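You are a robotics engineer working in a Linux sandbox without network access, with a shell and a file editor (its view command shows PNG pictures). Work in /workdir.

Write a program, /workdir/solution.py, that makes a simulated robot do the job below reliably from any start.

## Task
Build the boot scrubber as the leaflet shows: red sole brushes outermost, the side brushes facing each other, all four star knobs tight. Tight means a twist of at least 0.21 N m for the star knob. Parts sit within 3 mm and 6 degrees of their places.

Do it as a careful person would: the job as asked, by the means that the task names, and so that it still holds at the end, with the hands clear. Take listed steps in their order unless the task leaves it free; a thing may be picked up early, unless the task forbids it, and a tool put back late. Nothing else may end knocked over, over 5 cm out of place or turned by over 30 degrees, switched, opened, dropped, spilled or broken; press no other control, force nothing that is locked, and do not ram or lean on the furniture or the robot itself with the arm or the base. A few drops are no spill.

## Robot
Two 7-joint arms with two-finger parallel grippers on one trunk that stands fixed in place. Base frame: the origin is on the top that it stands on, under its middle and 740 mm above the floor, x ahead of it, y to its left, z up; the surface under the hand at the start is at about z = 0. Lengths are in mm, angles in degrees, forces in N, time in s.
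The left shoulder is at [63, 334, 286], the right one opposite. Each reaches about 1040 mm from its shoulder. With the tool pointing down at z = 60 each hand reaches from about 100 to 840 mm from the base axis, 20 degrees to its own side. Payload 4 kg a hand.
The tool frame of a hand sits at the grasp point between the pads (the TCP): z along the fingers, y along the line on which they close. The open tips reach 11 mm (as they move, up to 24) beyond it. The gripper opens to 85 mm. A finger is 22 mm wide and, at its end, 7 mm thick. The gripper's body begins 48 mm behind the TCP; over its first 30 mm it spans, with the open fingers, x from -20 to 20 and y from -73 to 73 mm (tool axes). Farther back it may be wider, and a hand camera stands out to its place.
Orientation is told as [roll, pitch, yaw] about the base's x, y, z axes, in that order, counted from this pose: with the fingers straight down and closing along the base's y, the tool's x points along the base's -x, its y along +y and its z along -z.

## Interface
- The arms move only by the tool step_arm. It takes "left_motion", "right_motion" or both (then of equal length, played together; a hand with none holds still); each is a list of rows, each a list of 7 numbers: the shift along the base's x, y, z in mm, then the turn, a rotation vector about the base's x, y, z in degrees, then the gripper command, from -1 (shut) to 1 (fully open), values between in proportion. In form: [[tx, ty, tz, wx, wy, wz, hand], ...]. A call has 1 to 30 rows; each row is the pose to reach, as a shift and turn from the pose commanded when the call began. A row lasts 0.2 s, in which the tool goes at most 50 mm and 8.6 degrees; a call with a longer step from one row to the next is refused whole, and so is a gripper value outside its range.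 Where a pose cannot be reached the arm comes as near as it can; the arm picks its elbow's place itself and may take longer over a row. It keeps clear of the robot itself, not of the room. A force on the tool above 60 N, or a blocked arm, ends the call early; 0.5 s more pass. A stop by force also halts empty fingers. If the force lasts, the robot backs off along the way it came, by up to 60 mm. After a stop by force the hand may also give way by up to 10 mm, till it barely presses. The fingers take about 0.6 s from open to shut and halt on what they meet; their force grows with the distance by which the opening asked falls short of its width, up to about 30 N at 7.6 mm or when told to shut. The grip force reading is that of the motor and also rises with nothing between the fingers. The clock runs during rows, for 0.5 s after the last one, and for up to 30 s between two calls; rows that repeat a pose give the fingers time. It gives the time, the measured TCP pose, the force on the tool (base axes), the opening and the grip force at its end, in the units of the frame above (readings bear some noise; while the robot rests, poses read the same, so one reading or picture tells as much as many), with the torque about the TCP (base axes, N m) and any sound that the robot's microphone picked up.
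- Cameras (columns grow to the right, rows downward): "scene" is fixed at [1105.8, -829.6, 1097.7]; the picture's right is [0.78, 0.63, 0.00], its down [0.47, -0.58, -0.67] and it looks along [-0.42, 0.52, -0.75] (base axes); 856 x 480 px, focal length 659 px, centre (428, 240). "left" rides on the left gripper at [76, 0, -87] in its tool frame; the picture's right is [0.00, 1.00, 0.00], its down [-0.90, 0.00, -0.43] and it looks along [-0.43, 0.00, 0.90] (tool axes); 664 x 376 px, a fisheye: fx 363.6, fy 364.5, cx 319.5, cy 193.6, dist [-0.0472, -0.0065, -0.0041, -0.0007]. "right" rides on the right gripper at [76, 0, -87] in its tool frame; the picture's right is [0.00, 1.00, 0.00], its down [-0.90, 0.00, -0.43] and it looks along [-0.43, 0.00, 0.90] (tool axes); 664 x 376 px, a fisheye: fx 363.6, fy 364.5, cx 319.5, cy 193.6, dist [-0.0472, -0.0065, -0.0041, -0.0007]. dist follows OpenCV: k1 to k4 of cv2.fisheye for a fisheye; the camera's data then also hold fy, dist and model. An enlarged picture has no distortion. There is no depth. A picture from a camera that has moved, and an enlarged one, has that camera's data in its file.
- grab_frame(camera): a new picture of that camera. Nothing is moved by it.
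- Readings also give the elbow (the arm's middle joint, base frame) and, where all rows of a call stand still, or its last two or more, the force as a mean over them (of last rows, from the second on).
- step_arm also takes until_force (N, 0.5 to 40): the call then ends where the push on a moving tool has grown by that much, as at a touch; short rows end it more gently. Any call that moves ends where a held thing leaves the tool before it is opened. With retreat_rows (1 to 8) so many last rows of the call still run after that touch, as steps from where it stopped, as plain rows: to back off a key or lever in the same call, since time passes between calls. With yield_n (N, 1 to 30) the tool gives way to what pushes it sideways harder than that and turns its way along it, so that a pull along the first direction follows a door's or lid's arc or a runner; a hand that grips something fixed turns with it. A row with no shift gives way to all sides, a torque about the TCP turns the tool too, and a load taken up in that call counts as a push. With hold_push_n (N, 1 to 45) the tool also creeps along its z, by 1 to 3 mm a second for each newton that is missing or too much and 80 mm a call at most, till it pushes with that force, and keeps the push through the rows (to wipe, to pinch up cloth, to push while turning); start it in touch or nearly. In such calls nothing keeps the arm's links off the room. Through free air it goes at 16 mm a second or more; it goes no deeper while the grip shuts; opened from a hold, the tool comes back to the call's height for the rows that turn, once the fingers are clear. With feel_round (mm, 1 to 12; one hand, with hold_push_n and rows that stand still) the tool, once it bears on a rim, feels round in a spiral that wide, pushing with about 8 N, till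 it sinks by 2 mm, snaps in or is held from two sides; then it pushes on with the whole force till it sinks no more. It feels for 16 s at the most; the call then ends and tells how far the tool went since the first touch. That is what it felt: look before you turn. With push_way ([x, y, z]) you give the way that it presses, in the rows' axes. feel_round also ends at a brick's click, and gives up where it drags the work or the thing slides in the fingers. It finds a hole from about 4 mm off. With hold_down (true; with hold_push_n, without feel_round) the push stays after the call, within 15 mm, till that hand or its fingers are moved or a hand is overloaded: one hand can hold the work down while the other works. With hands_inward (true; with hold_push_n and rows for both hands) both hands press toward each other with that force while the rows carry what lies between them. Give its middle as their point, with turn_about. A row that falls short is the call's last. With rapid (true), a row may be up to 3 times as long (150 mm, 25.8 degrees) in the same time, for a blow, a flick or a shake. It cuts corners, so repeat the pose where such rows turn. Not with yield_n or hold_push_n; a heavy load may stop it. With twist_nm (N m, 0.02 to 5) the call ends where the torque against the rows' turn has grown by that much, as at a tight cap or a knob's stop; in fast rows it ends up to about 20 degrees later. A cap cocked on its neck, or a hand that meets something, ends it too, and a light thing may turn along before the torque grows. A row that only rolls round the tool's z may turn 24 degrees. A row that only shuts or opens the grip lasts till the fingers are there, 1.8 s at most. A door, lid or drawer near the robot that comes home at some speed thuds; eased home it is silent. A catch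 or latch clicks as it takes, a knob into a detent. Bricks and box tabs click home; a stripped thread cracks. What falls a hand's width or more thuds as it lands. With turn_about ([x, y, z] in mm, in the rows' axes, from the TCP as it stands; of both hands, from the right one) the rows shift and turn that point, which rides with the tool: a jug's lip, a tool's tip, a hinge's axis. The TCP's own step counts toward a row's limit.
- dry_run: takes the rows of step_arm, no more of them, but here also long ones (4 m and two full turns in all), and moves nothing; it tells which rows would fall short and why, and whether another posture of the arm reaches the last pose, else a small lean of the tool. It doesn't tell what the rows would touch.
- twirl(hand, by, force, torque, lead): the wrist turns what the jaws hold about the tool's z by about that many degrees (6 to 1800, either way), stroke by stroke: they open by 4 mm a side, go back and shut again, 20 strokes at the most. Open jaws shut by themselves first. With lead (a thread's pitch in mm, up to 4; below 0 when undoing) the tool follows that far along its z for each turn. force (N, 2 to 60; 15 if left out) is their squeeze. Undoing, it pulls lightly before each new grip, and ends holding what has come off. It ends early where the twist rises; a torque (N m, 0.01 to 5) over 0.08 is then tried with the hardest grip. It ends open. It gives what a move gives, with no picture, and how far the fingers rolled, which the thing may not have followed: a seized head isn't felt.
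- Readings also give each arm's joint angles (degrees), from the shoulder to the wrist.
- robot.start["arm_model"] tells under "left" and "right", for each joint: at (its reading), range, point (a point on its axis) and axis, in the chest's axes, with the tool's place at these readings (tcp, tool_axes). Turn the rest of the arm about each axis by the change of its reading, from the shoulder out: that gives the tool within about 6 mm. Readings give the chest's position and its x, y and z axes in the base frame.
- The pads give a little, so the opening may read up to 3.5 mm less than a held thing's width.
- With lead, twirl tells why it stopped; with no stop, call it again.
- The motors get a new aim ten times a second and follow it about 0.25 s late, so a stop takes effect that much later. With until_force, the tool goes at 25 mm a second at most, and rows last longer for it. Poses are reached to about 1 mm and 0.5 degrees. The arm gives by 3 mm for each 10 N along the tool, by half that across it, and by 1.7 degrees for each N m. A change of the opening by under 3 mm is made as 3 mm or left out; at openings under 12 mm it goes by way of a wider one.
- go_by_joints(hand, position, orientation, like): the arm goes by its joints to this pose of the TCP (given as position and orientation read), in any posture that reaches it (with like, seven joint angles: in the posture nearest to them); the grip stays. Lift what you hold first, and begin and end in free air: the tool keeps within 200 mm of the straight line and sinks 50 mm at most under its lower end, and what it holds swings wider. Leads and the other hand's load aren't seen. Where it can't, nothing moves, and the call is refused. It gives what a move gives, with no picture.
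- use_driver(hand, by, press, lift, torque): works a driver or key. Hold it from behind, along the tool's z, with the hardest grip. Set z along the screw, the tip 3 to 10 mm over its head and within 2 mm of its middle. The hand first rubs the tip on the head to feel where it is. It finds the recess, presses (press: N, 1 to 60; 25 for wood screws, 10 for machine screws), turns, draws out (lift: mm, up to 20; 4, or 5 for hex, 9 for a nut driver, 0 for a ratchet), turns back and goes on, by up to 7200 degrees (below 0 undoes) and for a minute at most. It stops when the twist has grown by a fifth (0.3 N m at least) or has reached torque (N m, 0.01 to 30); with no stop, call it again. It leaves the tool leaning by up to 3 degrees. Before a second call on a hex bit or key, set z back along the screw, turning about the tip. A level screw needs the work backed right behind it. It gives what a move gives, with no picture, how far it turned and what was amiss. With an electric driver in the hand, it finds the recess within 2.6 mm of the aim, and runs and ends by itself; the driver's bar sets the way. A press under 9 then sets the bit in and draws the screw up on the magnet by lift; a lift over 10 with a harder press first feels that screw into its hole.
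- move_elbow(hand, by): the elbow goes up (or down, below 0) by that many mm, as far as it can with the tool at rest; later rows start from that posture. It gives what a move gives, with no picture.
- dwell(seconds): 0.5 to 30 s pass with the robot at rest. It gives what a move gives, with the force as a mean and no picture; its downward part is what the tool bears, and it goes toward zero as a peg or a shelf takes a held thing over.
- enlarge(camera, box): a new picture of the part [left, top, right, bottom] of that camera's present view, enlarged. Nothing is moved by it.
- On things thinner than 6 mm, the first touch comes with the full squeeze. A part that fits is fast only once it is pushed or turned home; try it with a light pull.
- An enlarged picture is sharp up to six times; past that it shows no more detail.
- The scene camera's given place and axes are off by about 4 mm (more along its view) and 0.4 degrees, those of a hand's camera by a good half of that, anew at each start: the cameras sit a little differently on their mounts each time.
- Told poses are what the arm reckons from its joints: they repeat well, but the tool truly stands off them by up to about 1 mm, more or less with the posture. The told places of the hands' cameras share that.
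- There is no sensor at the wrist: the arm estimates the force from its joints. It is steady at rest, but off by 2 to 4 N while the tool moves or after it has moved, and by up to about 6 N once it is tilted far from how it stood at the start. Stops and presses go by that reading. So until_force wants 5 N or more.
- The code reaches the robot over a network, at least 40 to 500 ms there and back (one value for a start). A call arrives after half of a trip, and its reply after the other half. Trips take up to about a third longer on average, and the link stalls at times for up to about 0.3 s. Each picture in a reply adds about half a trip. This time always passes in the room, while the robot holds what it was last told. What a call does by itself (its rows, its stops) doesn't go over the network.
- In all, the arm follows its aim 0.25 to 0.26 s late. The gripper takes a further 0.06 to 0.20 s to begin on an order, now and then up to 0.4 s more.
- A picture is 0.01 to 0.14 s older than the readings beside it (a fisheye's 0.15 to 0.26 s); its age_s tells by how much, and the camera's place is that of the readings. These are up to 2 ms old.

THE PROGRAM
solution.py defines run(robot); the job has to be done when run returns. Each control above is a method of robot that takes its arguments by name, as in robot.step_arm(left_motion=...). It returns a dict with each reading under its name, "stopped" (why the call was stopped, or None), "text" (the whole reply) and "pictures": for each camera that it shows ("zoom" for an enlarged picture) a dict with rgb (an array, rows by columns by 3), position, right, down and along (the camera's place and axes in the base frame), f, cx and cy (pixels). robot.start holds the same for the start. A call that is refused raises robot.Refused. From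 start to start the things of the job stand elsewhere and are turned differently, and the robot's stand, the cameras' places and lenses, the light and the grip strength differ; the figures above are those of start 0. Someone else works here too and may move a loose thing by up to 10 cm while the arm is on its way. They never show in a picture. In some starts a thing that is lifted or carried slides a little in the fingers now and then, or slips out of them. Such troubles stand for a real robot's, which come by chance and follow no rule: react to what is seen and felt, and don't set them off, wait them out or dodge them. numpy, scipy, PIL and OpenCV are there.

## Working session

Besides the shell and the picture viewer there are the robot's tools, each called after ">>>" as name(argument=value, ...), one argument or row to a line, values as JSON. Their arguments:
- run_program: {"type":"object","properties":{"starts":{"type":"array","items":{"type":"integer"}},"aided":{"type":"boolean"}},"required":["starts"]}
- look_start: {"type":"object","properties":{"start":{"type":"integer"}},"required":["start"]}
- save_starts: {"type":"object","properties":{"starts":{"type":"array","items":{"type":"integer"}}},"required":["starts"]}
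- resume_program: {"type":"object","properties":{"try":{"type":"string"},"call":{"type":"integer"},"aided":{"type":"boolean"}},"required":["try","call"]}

Start 0 reads:
clock: 0.0
left_position: [459.5, 9.2, 390.7]
left_orientation: [0.1, 0.0, -0.1]
left_ft_force: [0.0, 0.0, -0.1]
left_torque: [0.01, 0.01, 0.0]
left_width: 85.1
left_gripper_force: 0.1
left_joint angles: [33.5, 29.1, -10.6, 52.9, 5.2, 98.4, 138.0]
left_elbow: [233.0, 221.9, 653.9]
right_position: [391.3, -377.6, 310.2]
right_orientation: [0.0, 0.0, 0.0]
right_ft_force: [0.0, 0.0, 0.0]
right_torque: [-0.01, 0.0, -0.01]
right_width: 85.1
right_gripper_force: 0.0
right_joint angles: [108.7, -41.3, 72.0, 102.9, 38.9, 91.8, 139.3]
right_elbow: [155.9, -586.1, 606.0]
chest position: [0.1, -0.1, 285.7]
chest axes: [[1.0, -0.0004, 0.0], [0.0004, 1.0, 0.0], [0.0, 0.0, 1.0]]
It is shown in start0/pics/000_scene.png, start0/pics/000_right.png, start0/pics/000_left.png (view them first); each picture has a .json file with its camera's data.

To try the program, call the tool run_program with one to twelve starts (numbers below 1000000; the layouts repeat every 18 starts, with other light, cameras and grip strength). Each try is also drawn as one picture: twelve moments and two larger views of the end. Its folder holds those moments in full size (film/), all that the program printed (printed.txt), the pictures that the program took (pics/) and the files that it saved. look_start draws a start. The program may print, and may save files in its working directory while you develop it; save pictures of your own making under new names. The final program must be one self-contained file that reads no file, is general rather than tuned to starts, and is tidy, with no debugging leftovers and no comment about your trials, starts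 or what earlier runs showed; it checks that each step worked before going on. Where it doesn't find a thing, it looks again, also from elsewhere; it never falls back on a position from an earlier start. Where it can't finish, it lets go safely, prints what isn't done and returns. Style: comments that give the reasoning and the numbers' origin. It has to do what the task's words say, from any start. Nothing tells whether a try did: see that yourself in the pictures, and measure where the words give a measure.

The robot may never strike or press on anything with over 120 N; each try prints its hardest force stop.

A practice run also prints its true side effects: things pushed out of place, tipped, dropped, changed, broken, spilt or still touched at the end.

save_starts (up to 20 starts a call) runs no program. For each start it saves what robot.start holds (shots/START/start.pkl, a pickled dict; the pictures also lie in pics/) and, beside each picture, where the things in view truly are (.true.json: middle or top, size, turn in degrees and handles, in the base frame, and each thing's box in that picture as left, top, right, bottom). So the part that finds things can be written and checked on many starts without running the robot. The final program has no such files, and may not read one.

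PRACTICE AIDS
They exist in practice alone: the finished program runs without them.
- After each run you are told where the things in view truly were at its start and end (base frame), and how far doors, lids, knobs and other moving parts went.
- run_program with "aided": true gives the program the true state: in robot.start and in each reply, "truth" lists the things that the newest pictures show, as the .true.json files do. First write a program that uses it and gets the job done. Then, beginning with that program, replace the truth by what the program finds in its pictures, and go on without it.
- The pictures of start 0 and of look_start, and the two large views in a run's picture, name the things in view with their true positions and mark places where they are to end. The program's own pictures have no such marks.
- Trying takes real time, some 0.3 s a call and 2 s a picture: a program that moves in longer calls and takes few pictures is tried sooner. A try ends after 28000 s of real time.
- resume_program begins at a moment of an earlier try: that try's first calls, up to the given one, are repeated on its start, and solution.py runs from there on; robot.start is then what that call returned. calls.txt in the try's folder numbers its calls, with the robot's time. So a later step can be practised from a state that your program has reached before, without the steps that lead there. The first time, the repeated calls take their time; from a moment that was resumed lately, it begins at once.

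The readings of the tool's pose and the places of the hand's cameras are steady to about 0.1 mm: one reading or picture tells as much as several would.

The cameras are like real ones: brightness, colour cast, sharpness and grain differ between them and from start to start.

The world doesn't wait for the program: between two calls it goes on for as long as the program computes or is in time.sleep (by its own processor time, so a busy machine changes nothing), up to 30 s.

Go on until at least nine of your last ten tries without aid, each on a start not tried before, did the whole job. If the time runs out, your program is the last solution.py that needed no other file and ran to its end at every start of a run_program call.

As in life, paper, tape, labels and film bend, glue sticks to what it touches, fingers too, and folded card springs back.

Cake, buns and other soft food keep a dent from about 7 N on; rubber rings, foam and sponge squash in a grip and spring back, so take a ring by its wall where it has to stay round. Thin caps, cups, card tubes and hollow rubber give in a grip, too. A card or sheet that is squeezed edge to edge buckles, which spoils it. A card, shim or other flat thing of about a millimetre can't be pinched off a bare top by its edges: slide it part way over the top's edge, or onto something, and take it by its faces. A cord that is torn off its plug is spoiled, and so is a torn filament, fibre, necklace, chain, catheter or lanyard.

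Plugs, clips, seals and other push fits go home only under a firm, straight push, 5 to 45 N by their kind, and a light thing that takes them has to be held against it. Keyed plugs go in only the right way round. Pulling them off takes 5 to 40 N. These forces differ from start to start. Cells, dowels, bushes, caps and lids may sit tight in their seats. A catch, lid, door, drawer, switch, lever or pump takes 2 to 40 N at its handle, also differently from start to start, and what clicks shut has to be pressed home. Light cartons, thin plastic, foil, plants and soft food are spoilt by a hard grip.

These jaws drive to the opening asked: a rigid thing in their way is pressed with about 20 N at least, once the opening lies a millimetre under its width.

```bash
cd /workdir; ls -laR . | head -50; cat start0/pics/*.json; nproc; python3 -c "import cv2, scipy, numpy; print(cv2.__version__, scipy.__version__, numpy.__version__)"
```

```text
.:
total 16
drwxr-xr-x  4 agent agent 4096 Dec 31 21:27 .
drwxr-xr-x 22 root  root  4096 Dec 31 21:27 ..
drwxr-xr-x  2 agent agent 4096 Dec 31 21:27 pics
drwxr-xr-x  3 agent agent 4096 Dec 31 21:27 start0

./pics:
total 8
drwxr-xr-x 2 agent agent 4096 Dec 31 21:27 .
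drwxr-xr-x 4 agent agent 4096 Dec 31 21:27 ..

./start0:
total 12
drwxr-xr-x 3 agent agent 4096 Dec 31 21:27 .
drwxr-xr-x 4 agent agent 4096 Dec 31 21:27 ..
drwxr-xr-x 2 agent agent 4096 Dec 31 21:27 pics

./start0/pics:
total 1420
drwxr-xr-x 2 agent agent   4096 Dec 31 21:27 .
drwxr-xr-x 3 agent agent   4096 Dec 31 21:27 ..
-rw-r--r-- 1 agent agent    270 Jan  1  1970 000_left.json
-rw-r--r-- 1 agent agent 389353 Jan  1  1970 000_left.png
-rw-r--r-- 1 agent agent    272 Jan  1  1970 000_right.json
-rw-r--r-- 1 agent agent 332054 Jan  1  1970 000_right.png
-rw-r--r-- 1 agent agent    196 Jan  1  1970 000_scene.json
-rw-r--r-- 1 agent agent 701132 Jan  1  1970 000_scene.png
{"position": [383.0, 8.6, 478.2], "right": [0.0023, 1.0, 0.0005], "down": [0.9021, -0.0023, 0.4314], "along": [0.4314, -0.0005, -0.9021], "f": 363.6, "cx": 319.5, "cy": 193.6, "fy": 364.5, "dist": [-0.0472, -0.0065, -0.0041, -0.0007], "model": "fisheye", "age_s": 0.249}{"position": [315.1, -377.6, 395.7], "right": [0.0015, 1.0, -0.0013], "down": [0.902, -0.0008, 0.4318], "along": [0.4318, -0.0018, -0.902], "f": 363.6, "cx": 319.5, "cy": 193.6, "fy": 364.5, "dist": [-0.0472, -0.0065, -0.0041, -0.0007], "model": "fisheye", "age_s": 0.221}{"position": [1105.8, -829.6, 1097.7], "right": [0.7795, 0.6264, 0.0], "down": [0.4674, -0.5816, -0.6658], "along": [-0.4171, 0.519, -0.7461], "f": 659.4, "cx": 428.0, "cy": 240.0, "age_s": 0.075}2
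4.12.0 1.16.1 2.3.5
```

View /workdir/start0/pics/000_scene.png

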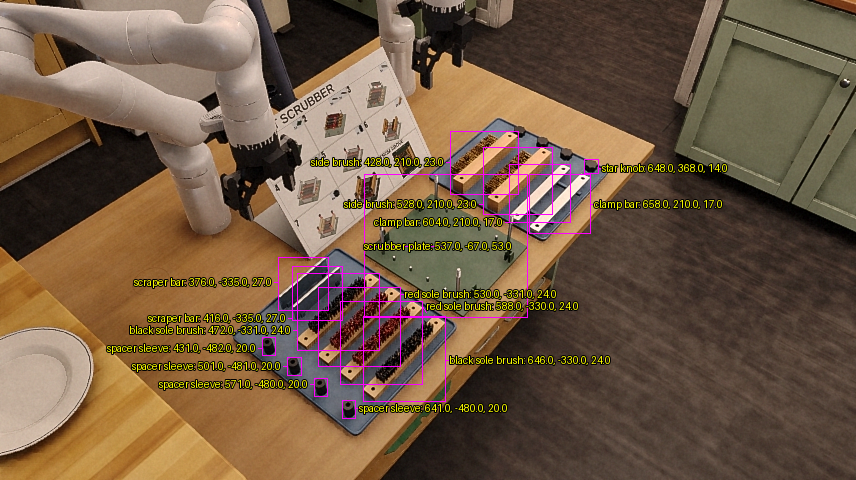

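View /workdir/start0/pics/000_right.png

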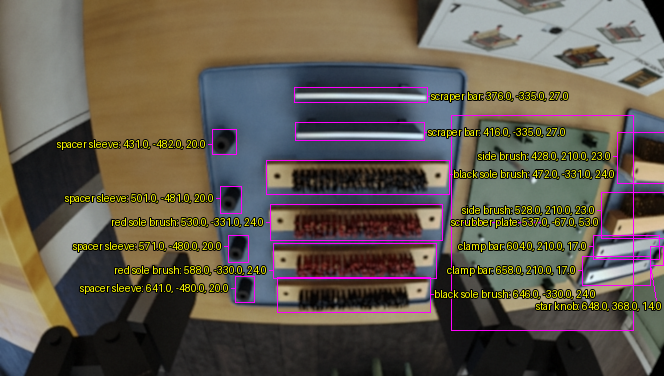

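View /workdir/start0/pics/000_left.png

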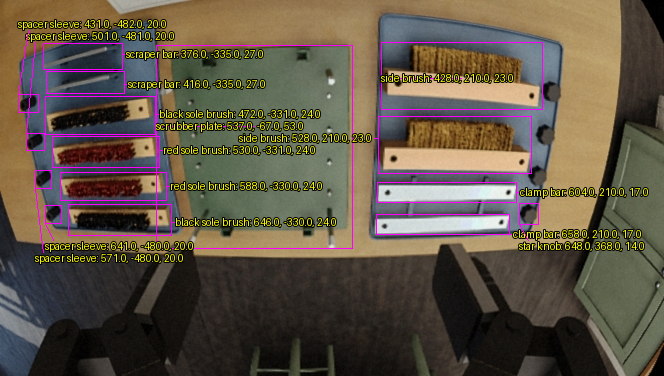

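>>> save_starts(
  starts=[0,1,2,3,4,5,6,7,8,9,10,11,12,13,14,15,16,17],
)

```text
shots/0: start.pkl, pics/000_scene.true.json, pics/000_right.true.json, pics/000_left.true.json
shots/1: start.pkl, pics/000_scene.true.json, pics/000_right.true.json, pics/000_left.true.json
shots/2: start.pkl, pics/000_scene.true.json, pics/000_right.true.json, pics/000_left.true.json
shots/3: start.pkl, pics/000_scene.true.json, pics/000_right.true.json, pics/000_left.true.json
shots/4: start.pkl, pics/000_scene.true.json, pics/000_right.true.json, pics/000_left.true.json
shots/5: start.pkl, pics/000_scene.true.json, pics/000_right.true.json, pics/000_left.true.json
shots/6: start.pkl, pics/000_scene.true.json, pics/000_right.true.json, pics/000_left.true.json
shots/7: start.pkl, pics/000_scene.true.json, pics/000_right.true.json, pics/000_left.true.json
shots/8: start.pkl, pics/000_scene.true.json, pics/000_right.true.json, pics/000_left.true.json
shots/9: start.pkl, pics/000_scene.true.json, pics/000_right.true.json, pics/000_left.true.json
shots/10: start.pkl, pics/000_scene.true.json, pics/000_right.true.json, pics/000_left.true.json
shots/11: start.pkl, pics/000_scene.true.json, pics/000_right.true.json, pics/000_left.true.json
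shots/12: start.pkl, pics/000_scene.true.json, pics/000_right.true.json, pics/000_left.true.json
shots/13: start.pkl, pics/000_scene.true.json, pics/000_right.true.json, pics/000_left.true.json
shots/14: start.pkl, pics/000_scene.true.json, pics/000_right.true.json, pics/000_left.true.json
shots/15: start.pkl, pics/000_scene.true.json, pics/000_right.true.json, pics/000_left.true.json
shots/16: start.pkl, pics/000_scene.true.json, pics/000_right.true.json, pics/000_left.true.json
shots/17: start.pkl, pics/000_scene.true.json, pics/000_right.true.json, pics/000_left.true.json
```

```bash
cd /workdir; ls -R shots | head -40; cat shots/0/pics/*scene*.true.json
```

```text
shots:
0
1
10
11
12
13
14
15
16
17
2
3
4
5
6
7
8
9

shots/0:
pics
start.pkl

shots/0/pics:
000_left.json
000_left.png
000_left.true.json
000_right.json
000_right.png
000_right.true.json
000_scene.json
000_scene.png
000_scene.true.json

shots/1:
pics
start.pkl

shots/1/pics:
{"time_s": 0.0, "things": [{"name": "scrubber plate", "centre": [537.0, -67.0, 53.0], "size": [240.0, 270.0, 105.0], "yaw": 91.0, "tilt": 0, "foot_top_z": [0.0, 105.0], "box": [364, 174, 527, 317]}, {"name": "red sole brush", "centre": [588.0, -330.0, 24.0], "size": [210.0, 28.0, 38.0], "yaw": 91.0, "tilt": 0, "foot_top_z": [5.0, 43.0], "box": [340, 301, 422, 384]}, {"name": "black sole brush", "centre": [646.0, -330.0, 24.0], "size": [210.0, 28.0, 38.0], "yaw": 91.0, "tilt": 0, "foot_top_z": [5.0, 43.0], "box": [363, 316, 445, 401]}, {"name": "black sole brush", "centre": [472.0, -331.0, 24.0], "size": [210.0, 28.0, 38.0], "yaw": 91.0, "tilt": 0, "foot_top_z": [5.0, 43.0], "box": [297, 273, 379, 350]}, {"name": "red sole brush", "centre": [530.0, -331.0, 24.0], "size": [210.0, 28.0, 38.0], "yaw": 91.0, "tilt": 0, "foot_top_z": [5.0,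 43.0], "box": [318, 287, 400, 366]}, {"name": "scraper bar", "centre": [416.0, -335.0, 27.0], "size": [130.0, 5.0, 44.0], "yaw": 91.0, "tilt": 0, "foot_top_z": [5.0, 49.0], "box": [292, 266, 342, 320]}, {"name": "clamp bar", "centre": [658.0, 210.0, 17.0], "size": [226.0, 24.0, 8.0], "yaw": 90.0, "tilt": 0, "foot_top_z": [13.0, 21.0], "box": [529, 174, 590, 233]}, {"name": "side brush", "centre": [528.0, 210.0, 23.0], "size": [226.0, 64.0, 36.0], "yaw": 90.0, "tilt": 0, "foot_top_z": [5.0, 41.0], "box": [483, 147, 552, 214]}, {"name": "scraper bar", "centre": [376.0, -335.0, 27.0], "size": [130.0, 5.0, 44.0], "yaw": 91.0, "tilt": 0, "foot_top_z": [5.0, 49.0], "box": [278, 257, 328, 310]}, {"name": "clamp bar", "centre": [604.0, 210.0, 17.0], "size": [226.0, 24.0, 8.0], "yaw": 90.0, "tilt": 0, "foot_top_z": [13.0, 21.0], "box": [509, 164, 570, 222]}, {"name": "side brush", "centre": [428.0, 210.0, 23.0], "size": [226.0, 64.0, 36.0], "yaw": 90.0, "tilt": 0, "foot_top_z": [5.0, 41.0], "box": [450, 131, 518, 194]}, {"name": "spacer sleeve", "centre": [641.0, -480.0, 20.0], "size": [20.0, 20.0, 30.0], "yaw": 91.0, "tilt": 0, "foot_top_z": [5.0, 35.0], "box": [342, 400, 355, 418]}, {"name": "spacer sleeve", "centre": [571.0, -480.0, 20.0], "size": [20.0, 20.0, 30.0], "yaw": 91.0, "tilt": 0, "foot_top_z": [5.0, 35.0], "box": [314, 378, 327, 396]}, {"name": "spacer sleeve", "centre": [501.0, -481.0, 20.0], "size": [20.0, 20.0, 30.0], "yaw": 91.0, "tilt": 0, "foot_top_z": [5.0, 35.0], "box": [287, 357, 301, 375]}, {"name": "spacer sleeve", "centre": [431.0, -482.0, 20.0], "size": [20.0, 20.0, 30.0], "yaw": 91.0, "tilt": 0, "foot_top_z": [5.0, 35.0], "box": [262, 337, 275, 355]}, {"name": "star knob", "centre": [648.0, 368.0, 14.0], "size": [32.0, 32.0, 18.0], "yaw": 90.0, "tilt":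 0, "foot_top_z": [5.0, 23.0], "box": [584, 159, 598, 173]}]}
```

```bash
cd /workdir; cat > m.py <<'E'
import cv2, numpy as np
ims=[cv2.imread(f'shots/{i}/pics/000_scene.png') for i in range(18)]
for k in range(3):
    g=np.vstack([np.hstack(ims[k*6+j*2:k*6+j*2+2]) for j in range(3)])
    cv2.imwrite(f'pics/mont{k}.png',g)
E
python3 m.py; python3 - <<'E'
import pickle
d=pickle.load(open('/workdir/shots/0/start.pkl','rb'))
for k,v in d.items():
    if k=='pictures':
        for c,p in v.items(): print(c,{a:(b if a!='rgb' else b.shape) for a,b in p.items()})
    else: print(k,':',v)
E
```

```text
stopped : None
text : clock: 0.0
left_position: [459.5, 9.2, 390.7]
left_orientation: [0.1, 0.0, -0.1]
left_ft_force: [0.0, 0.0, -0.1]
left_torque: [0.01, 0.01, 0.0]
left_width: 85.1
left_gripper_force: 0.1
left_joint angles: [33.5, 29.1, -10.6, 52.9, 5.2, 98.4, 138.0]
left_elbow: [233.0, 221.9, 653.9]
right_position: [391.3, -377.6, 310.2]
right_orientation: [0.0, 0.0, 0.0]
right_ft_force: [0.0, 0.0, 0.0]
right_torque: [-0.01, 0.0, -0.01]
right_width: 85.1
right_gripper_force: 0.0
right_joint angles: [108.7, -41.3, 72.0, 102.9, 38.9, 91.8, 139.3]
right_elbow: [155.9, -586.1, 606.0]
chest position: [0.1, -0.1, 285.7]
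chest axes: [[1.0, -0.0004, 0.0], [0.0004, 1.0, 0.0], [0.0, 0.0, 1.0]]
clock : 0.0
left_position : [459.5, 9.2, 390.7]
left_orientation : [0.1, 0.0, -0.1]
left_ft_force : [0.0, 0.0, -0.1]
left_torque : [0.01, 0.01, 0.0]
left_width : 85.1
left_gripper_force : 0.1
left_joint angles : [33.5, 29.1, -10.6, 52.9, 5.2, 98.4, 138.0]
left_elbow : [233.0, 221.9, 653.9]
right_position : [391.3, -377.6, 310.2]
right_orientation : [0.0, 0.0, 0.0]
right_ft_force : [0.0, 0.0, 0.0]
right_torque : [-0.01, 0.0, -0.01]
right_width : 85.1
right_gripper_force : 0.0
right_joint angles : [108.7, -41.3, 72.0, 102.9, 38.9, 91.8, 139.3]
right_elbow : [155.9, -586.1, 606.0]
chest position : [0.1, -0.1, 285.7]
chest axes : [[1.0, -0.0004, 0.0], [0.0004, 1.0, 0.0], [0.0, 0.0, 1.0]]
scene {'position': array([1105.8, -829.6, 1097.7]), 'right': array([0.7795, 0.6264, 0.    ]), 'down': array([ 0.4674, -0.5816, -0.6658]), 'along': array([-0.4171,  0.519 , -0.7461]), 'f': 659.4, 'cx': 428.0, 'cy': 240.0, 'age_s': 0.075, 'rgb': (480, 856, 3)}
right {'position': array([ 315.1, -377.6,  395.7]), 'right': array([ 0.0015,  1.    , -0.0013]), 'down': array([ 9.020e-01, -8.000e-04,  4.318e-01]), 'along': array([ 0.4318, -0.0018, -0.902 ]), 'f': 363.6, 'cx': 319.5, 'cy': 193.6, 'fy': 364.5, 'dist': array([-0.0472, -0.0065, -0.0041, -0.0007]), 'model': 'fisheye', 'age_s': 0.221, 'rgb': (376, 664, 3)}
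left {'position': array([383. ,   8.6, 478.2]), 'right': array([2.3e-03, 1.0e+00, 5.0e-04]), 'down': array([ 0.9021, -0.0023,  0.4314]), 'along': array([ 4.314e-01, -5.000e-04, -9.021e-01]), 'f': 363.6, 'cx': 319.5, 'cy': 193.6, 'fy': 364.5, 'dist': array([-0.0472, -0.0065, -0.0041, -0.0007]), 'model': 'fisheye', 'age_s': 0.249, 'rgb': (376, 664, 3)}
arm_model : {'left': {'at': [33.49, 29.11, -10.6, 52.9, 5.21, 98.43, 138.05], 'range': [[-175.0, 175.0], [-126.0, 126.0], [-175.0, 175.0], [2.0, 145.0], [-175.0, 175.0], [-117.0, 117.0], [-175.0, 175.0]], 'point': [[60.0, 330.0, -128.3], [63.0, 334.5, 0.0], [151.9, 283.3, 183.8], [232.9, 222.2, 368.2], [381.8, 79.5, 399.1], [459.6, 9.2, 414.5], [459.3, 9.3, 247.1]], 'axis': [[0.0, 0.0, -1.0], [0.5518, 0.834, 0.0], [0.4058, -0.2685, 0.8737], [0.6763, 0.7312, -0.0895], [0.7351, -0.6622, 0.1455], [0.6693, 0.743, 0.0004], [-0.0006, 0.001, -1.0]], 'slides': [False, False, False, False, False, False, False], 'tcp': [459.3, 9.4, 105.0], 'tool_axes': [[-1.0, 0.001, 0.0006], [0.001, 1.0, 0.001], [-0.0006, 0.001, -1.0]]}, 'right': {'at': [108.66, -41.3, 71.98, 102.92, 38.92, 91.83, 139.35], 'range': [[-175.0, 175.0], [-126.0, 126.0], [-175.0, 175.0], [2.0, 145.0], [-175.0, 175.0], [-117.0, 117.0], [-175.0, 175.0]], 'point': [[60.0, -330.0, -128.3], [65.1, -328.3, 0.0], [115.6, -457.8, 158.1], [156.7, -585.7, 320.1], [311.4, -446.3, 330.6], [391.7, -377.2, 333.9], [391.5, -377.2, 166.4]], 'axis': [[0.0, 0.0, 1.0], [-0.9474, -0.32, 0.0], [-0.2112, 0.6253, -0.7512], [-0.5217, 0.5778, 0.6277], [-0.7585, -0.651, -0.0311], [-0.6513, 0.7588, -0.0003], [0.0005, 0.0007, 1.0]], 'slides': [False, False, False, False, False, False, False], 'tcp': [391.4, -377.3, 24.4], 'tool_axes': [[-1.0, 0.0002, 0.0005], [0.0002, 1.0, -0.0007], [-0.0005, -0.0007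, -1.0]]}}
```

View /workdir/pics/mont0.png

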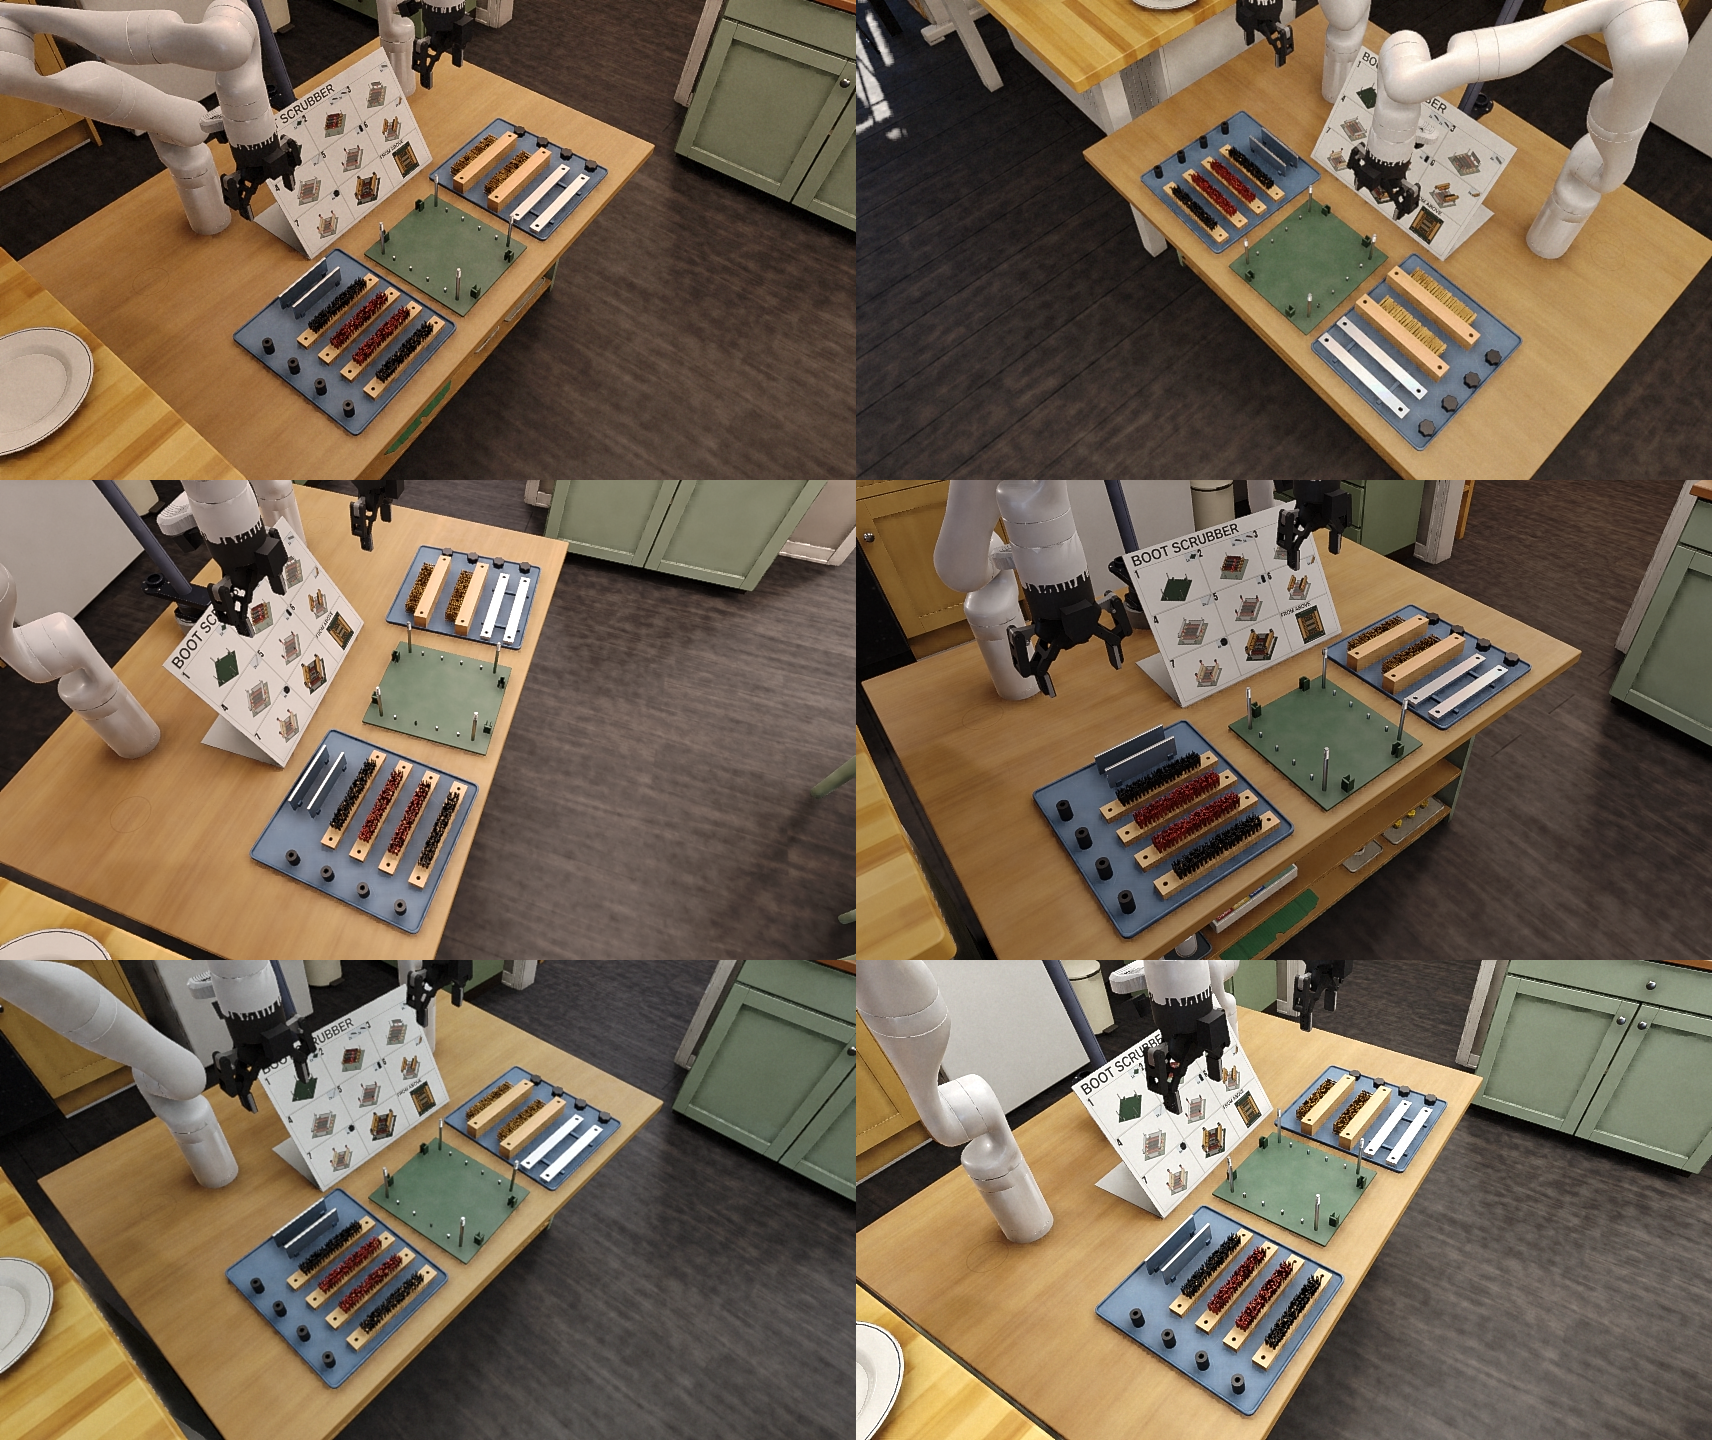

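View /workdir/pics/mont1.png

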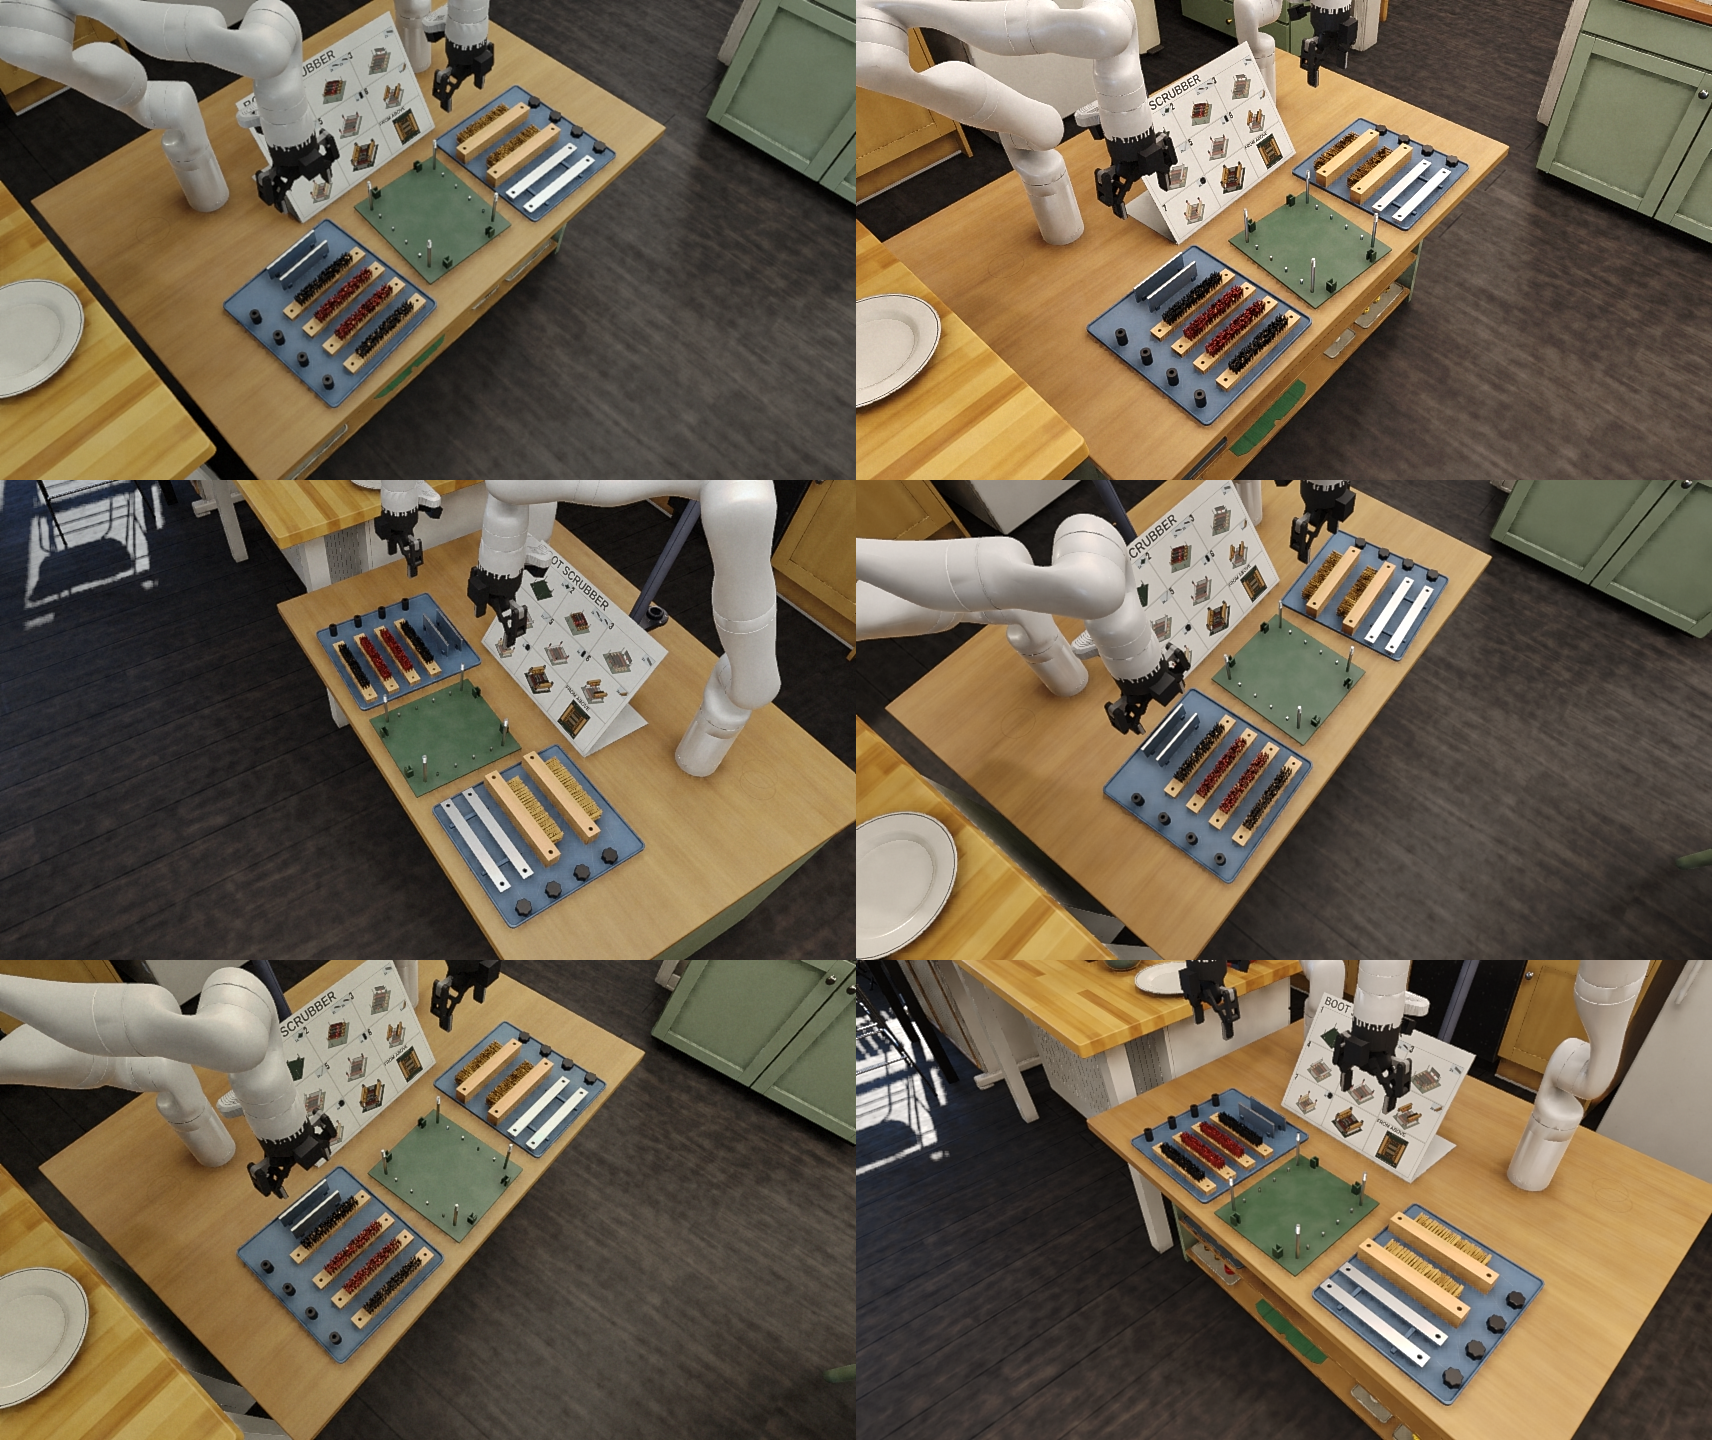

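View /workdir/pics/mont2.png

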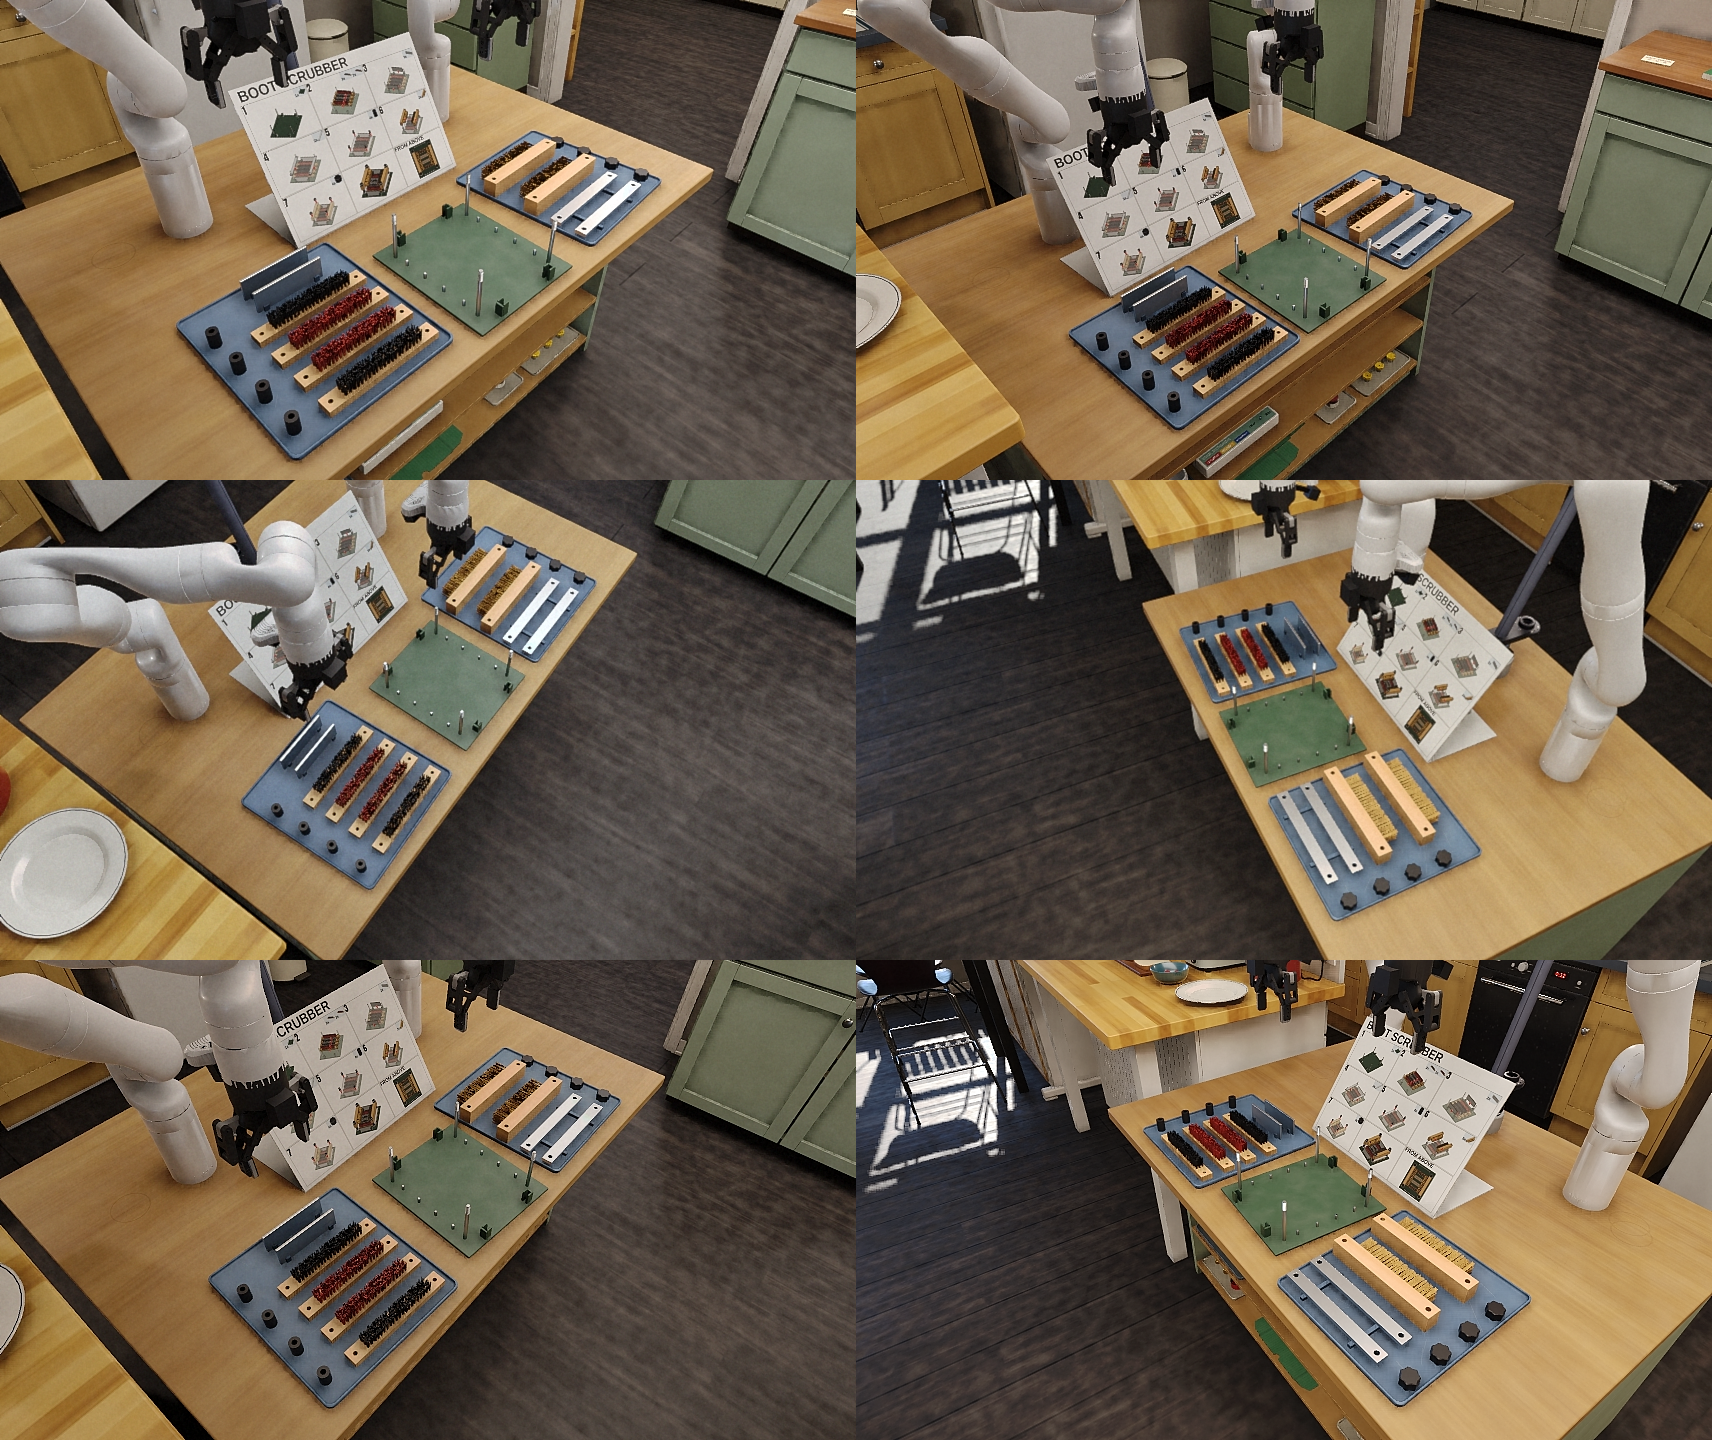

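```bash
cd /workdir; python3 - <<'E'
import json,pickle,numpy as np
for i in range(18):
    T={}
    for c in ['scene','left','right']:
        for t in json.load(open(f'shots/{i}/pics/000_{c}.true.json'))['things']:
            T[(t['name'],tuple(t['centre']))]=t
    d=pickle.load(open(f'shots/{i}/start.pkl','rb'))
    print(i,d['left_position'],d['left_orientation'],d['right_position'],d['right_orientation'],d['arm_model']['left']['point'][0],d['chest position'], d['pictures']['scene']['position'], d['pictures']['scene']['f'], d['pictures']['left']['f'])
    s=''
    for k in sorted(T):
        if i<2 or k[0] in('scrubber plate','side brush','red sole brush'):
            s+=f" {k[0][:7]}{[int(v) for v in k[1]]}y{int(T[k]['yaw'])}"
    print('   ',s)
E
cat > solution.py <<'E'
import numpy as np
from PIL import Image
def run(robot):
    for i,b in enumerate([[1125-856,20,1345-856,230],[270,30,380,110],[340,20,450,100],[280,90,390,170],[360,70,470,150],[300,140,410,230],[380,110,490,190]]):
        r=robot.enlarge(camera='scene',box=b)
        print(r['text']); print({k:v for k,v in r['pictures']['zoom'].items() if k!='rgb'}, r['pictures']['zoom']['rgb'].shape)
    print(robot.start.get('truth'))
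E
```

```text
0 [459.5, 9.2, 390.7] [0.1, 0.0, -0.1] [391.3, -377.6, 310.2] [0.0, 0.0, 0.0] [60.0, 330.0, -128.3] [0.1, -0.1, 285.7] [1105.8 -829.6 1097.7] 659.4 363.6
     black s[472, -331, 24]y91 black s[646, -330, 24]y91 clamp b[604, 210, 17]y90 clamp b[658, 210, 17]y90 red sol[530, -331, 24]y91 red sol[588, -330, 24]y91 scraper[376, -335, 27]y91 scraper[416, -335, 27]y91 scrubbe[537, -67, 53]y91 side br[428, 210, 23]y90 side br[528, 210, 23]y90 spacer [431, -482, 20]y91 spacer [501, -481, 20]y91 spacer [571, -480, 20]y91 spacer [641, -480, 20]y91 star kn[648, 368, 14]y90
1 [446.0, 110.8, 307.3] [0.0, 0.0, -0.1] [355.6, -291.2, 342.5] [0.0, 0.0, 0.0] [60.0, 330.0, -128.3] [-0.2, 0.0, 285.9] [1064.2  506.4 1264.5] 651.9 363.6
     black s[423, -278, 24]y89 black s[597, -280, 24]y89 clamp b[554, 260, 17]y90 clamp b[608, 260, 17]y90 red sol[481, -279, 24]y89 red sol[539, -279, 24]y89 scraper[327, -280, 27]y89 scraper[367, -280, 27]y89 scrubbe[496, -4, 53]y92 side br[378, 260, 23]y90 side br[478, 260, 23]y90 spacer [378, -427, 20]y89 spacer [448, -428, 20]y89 spacer [518, -429, 20]y89 spacer [588, -430, 20]y89 star kn[598, 418, 14]y90
2 [450.0, 94.6, 309.1] [0.0, 0.0, 0.0] [407.3, -213.6, 377.2] [0.0, 0.0, 0.0] [60.0, 330.0, -128.3] [-0.1, -0.0, 285.8] [ 822.4 -646.1  900.7] 511.2 363.6
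     red sol[604, -306, 24]y86 red sol[662, -310, 24]y86 scrubbe[615, -12, 53]y92 side br[482, 275, 23]y93 side br[581, 281, 23]y93
3 [444.2, 118.2, 290.6] [0.0, 0.0, 0.0] [499.3, -335.2, 291.0] [0.1, -0.1, 0.0] [60.0, 330.0, -128.3] [-0.0, 0.0, 285.7] [1144.  -529.1  759.8] 602.3 363.6
     red sol[549, -258, 24]y89 red sol[607, -259, 24]y89 scrubbe[570, 40, 53]y91 side br[440, 333, 23]y91 side br[540, 334, 23]y91
4 [367.3, 81.5, 361.7] [0.0, 0.0, 0.0] [369.2, -274.6, 389.8] [0.0, 0.0, -0.1] [60.0, 330.0, -128.3] [-0.0, -0.2, 286.0] [ 939.3 -537.1  878. ] 504.6 363.6
     red sol[483, -284, 24]y91 red sol[541, -283, 24]y91 scrubbe[491, -10, 53]y95 side br[388, 273, 23]y90 side br[488, 274, 23]y90
5 [428.1, 169.0, 325.7] [0.0, 0.0, 0.0] [422.9, -183.0, 366.5] [0.0, -0.2, -0.1] [60.0, 330.0, -128.3] [0.0, 0.1, 285.7] [ 846.8 -639.1  786.2] 518.5 363.6
     red sol[505, -235, 24]y88 red sol[563, -236, 24]y88 scrubbe[458, 45, 53]y90 side br[378, 310, 23]y90 side br[478, 310, 23]y90
6 [450.7, 91.4, 297.3] [0.0, 0.0, -0.1] [454.5, -298.4, 340.6] [0.0, -0.1, -0.1] [60.0, 330.0, -128.3] [-0.1, -0.1, 286.0] [1089.5 -638.1 1200.6] 659.4 363.6
     red sol[494, -287, 24]y94 red sol[552, -284, 24]y94 scrubbe[465, -6, 53]y86 side br[384, 270, 23]y88 side br[484, 267, 23]y88
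7 [441.7, 128.2, 342.9] [0.0, 0.0, -0.1] [421.9, -342.4, 311.9] [0.0, -0.1, 0.0] [60.0, 330.0, -128.3] [-0.2, 0.1, 285.9] [1144.4 -811.5 1033. ] 659.4 363.6
     red sol[506, -291, 24]y91 red sol[564, -290, 24]y91 scrubbe[516, -10, 53]y84 side br[389, 277, 23]y91 side br[489, 279, 23]y91
8 [456.0, 55.5, 377.0] [0.0, 0.0, -0.1] [462.3, -285.1, 293.4] [0.1, 0.0, 0.0] [60.0, 330.0, -128.3] [-0.0, -0.0, 285.6] [ 979.3  717.6 1181.4] 629.3 363.6
     red sol[492, -283, 24]y88 red sol[550, -286, 24]y88 scrubbe[513, -13, 53]y-92 side br[378, 260, 23]y90 side br[478, 260, 23]y90
9 [451.7, 87.9, 321.7] [0.1, -0.1, 0.0] [433.2, -329.1, 289.8] [-0.1, 0.0, -0.1] [60.0, 330.0, -128.3] [-0.1, -0.0, 285.8] [ 809.3 -498.6  976.8] 489.1 363.6
     red sol[494, -289, 24]y92 red sol[552, -286, 24]y92 scrubbe[466, -17, 53]y88 side br[382, 264, 23]y95 side br[481, 273, 23]y95
10 [453.7, 75.9, 371.2] [0.1, 0.0, 0.0] [444.3, -313.0, 306.0] [0.0, 0.0, -0.1] [60.0, 330.0, -128.3] [0.0, -0.0, 285.7] [ 849.2 -480.5  973.3] 488.2 363.6
     red sol[491, -298, 24]y87 red sol[549, -301, 24]y87 scrubbe[511, -23, 53]y91 side br[396, 270, 23]y88 side br[496, 267, 23]y88
11 [442.1, 124.6, 304.7] [0.0, 0.1, 0.0] [489.7, -235.3, 317.9] [0.0, 0.0, 0.0] [60.0, 330.0, -128.3] [0.0, -0.2, 285.8] [1063.1  565.7  815.2] 516.4 363.6
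     red sol[500, -238, 24]y90 red sol[558, -238, 24]y90 scrubbe[513, 34, 53]y92 side br[390, 320, 23]y91 side br[490, 322, 23]y91
12 [441.2, 129.9, 338.6] [0.0, 0.0, 0.0] [356.0, -291.0, 367.6] [-0.1, 0.0, 0.0] [60.0, 330.0, -128.3] [-0.1, 0.0, 285.7] [1052.7 -631.2  703.7] 590.5 363.6
     red sol[483, -293, 24]y91 red sol[541, -292, 24]y91 scrubbe[524, -17, 53]y90 side br[381, 274, 23]y94 side br[480, 282, 23]y94
13 [458.9, 28.8, 381.9] [0.0, 0.0, 0.0] [427.6, -336.6, 314.8] [-0.1, -0.1, -0.2] [60.0, 330.0, -128.3] [0.0, -0.3, 285.7] [1332.1 -869.6  868.5] 659.4 363.6
     red sol[557, -318, 24]y91 red sol[615, -317, 24]y91 scrubbe[570, -53, 53]y89 side br[445, 227, 23]y93 side br[545, 232, 23]y93
14 [443.6, 118.0, 282.6] [0.0, 0.2, -0.1] [468.9, -275.3, 354.4] [0.0, 0.0, -0.1] [60.0, 330.0, -128.3] [-0.0, 0.2, 285.9] [ 935.2 -627.2 1279.1] 659.4 363.6
     red sol[497, -257, 24]y92 red sol[555, -255, 24]y92 scrubbe[504, 50, 53]y89 side br[382, 329, 23]y90 side br[482, 329, 23]y90
15 [453.1, 78.1, 332.8] [0.0, 0.0, -0.1] [477.7, -259.2, 337.4] [0.1, -0.1, 0.0] [60.0, 330.0, -128.3] [0.2, -0.1, 285.7] [ 989.2  841.  1085.9] 629.0 363.6
     red sol[534, -282, 24]y87 red sol[592, -285, 24]y87 scrubbe[559, -12, 53]y88 side br[428, 260, 23]y90 side br[528, 260, 23]y90
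16 [449.6, 95.5, 319.2] [0.0, 0.0, 0.0] [426.6, -336.5, 296.4] [0.0, -0.1, 0.0] [60.0, 330.0, -128.3] [-0.0, 0.1, 285.8] [ 935.5 -613.3  836.3] 545.0 363.6
     red sol[503, -308, 24]y87 red sol[561, -311, 24]y87 scrubbe[513, -9, 53]y85 side br[386, 261, 23]y91 side br[486, 262, 23]y91
17 [452.6, 81.6, 360.7] [0.0, 0.0, 0.0] [473.6, -266.5, 311.9] [0.0, -0.1, -0.1] [60.0, 330.0, -128.3] [0.1, 0.1, 285.8] [1101.2  676.6  702.1] 517.7 363.6
     red sol[595, -288, 24]y90 red sol[653, -287, 24]y90 scrubbe[576, -8, 53]y86 side br[489, 265, 23]y92 side br[589, 269, 23]y92
```

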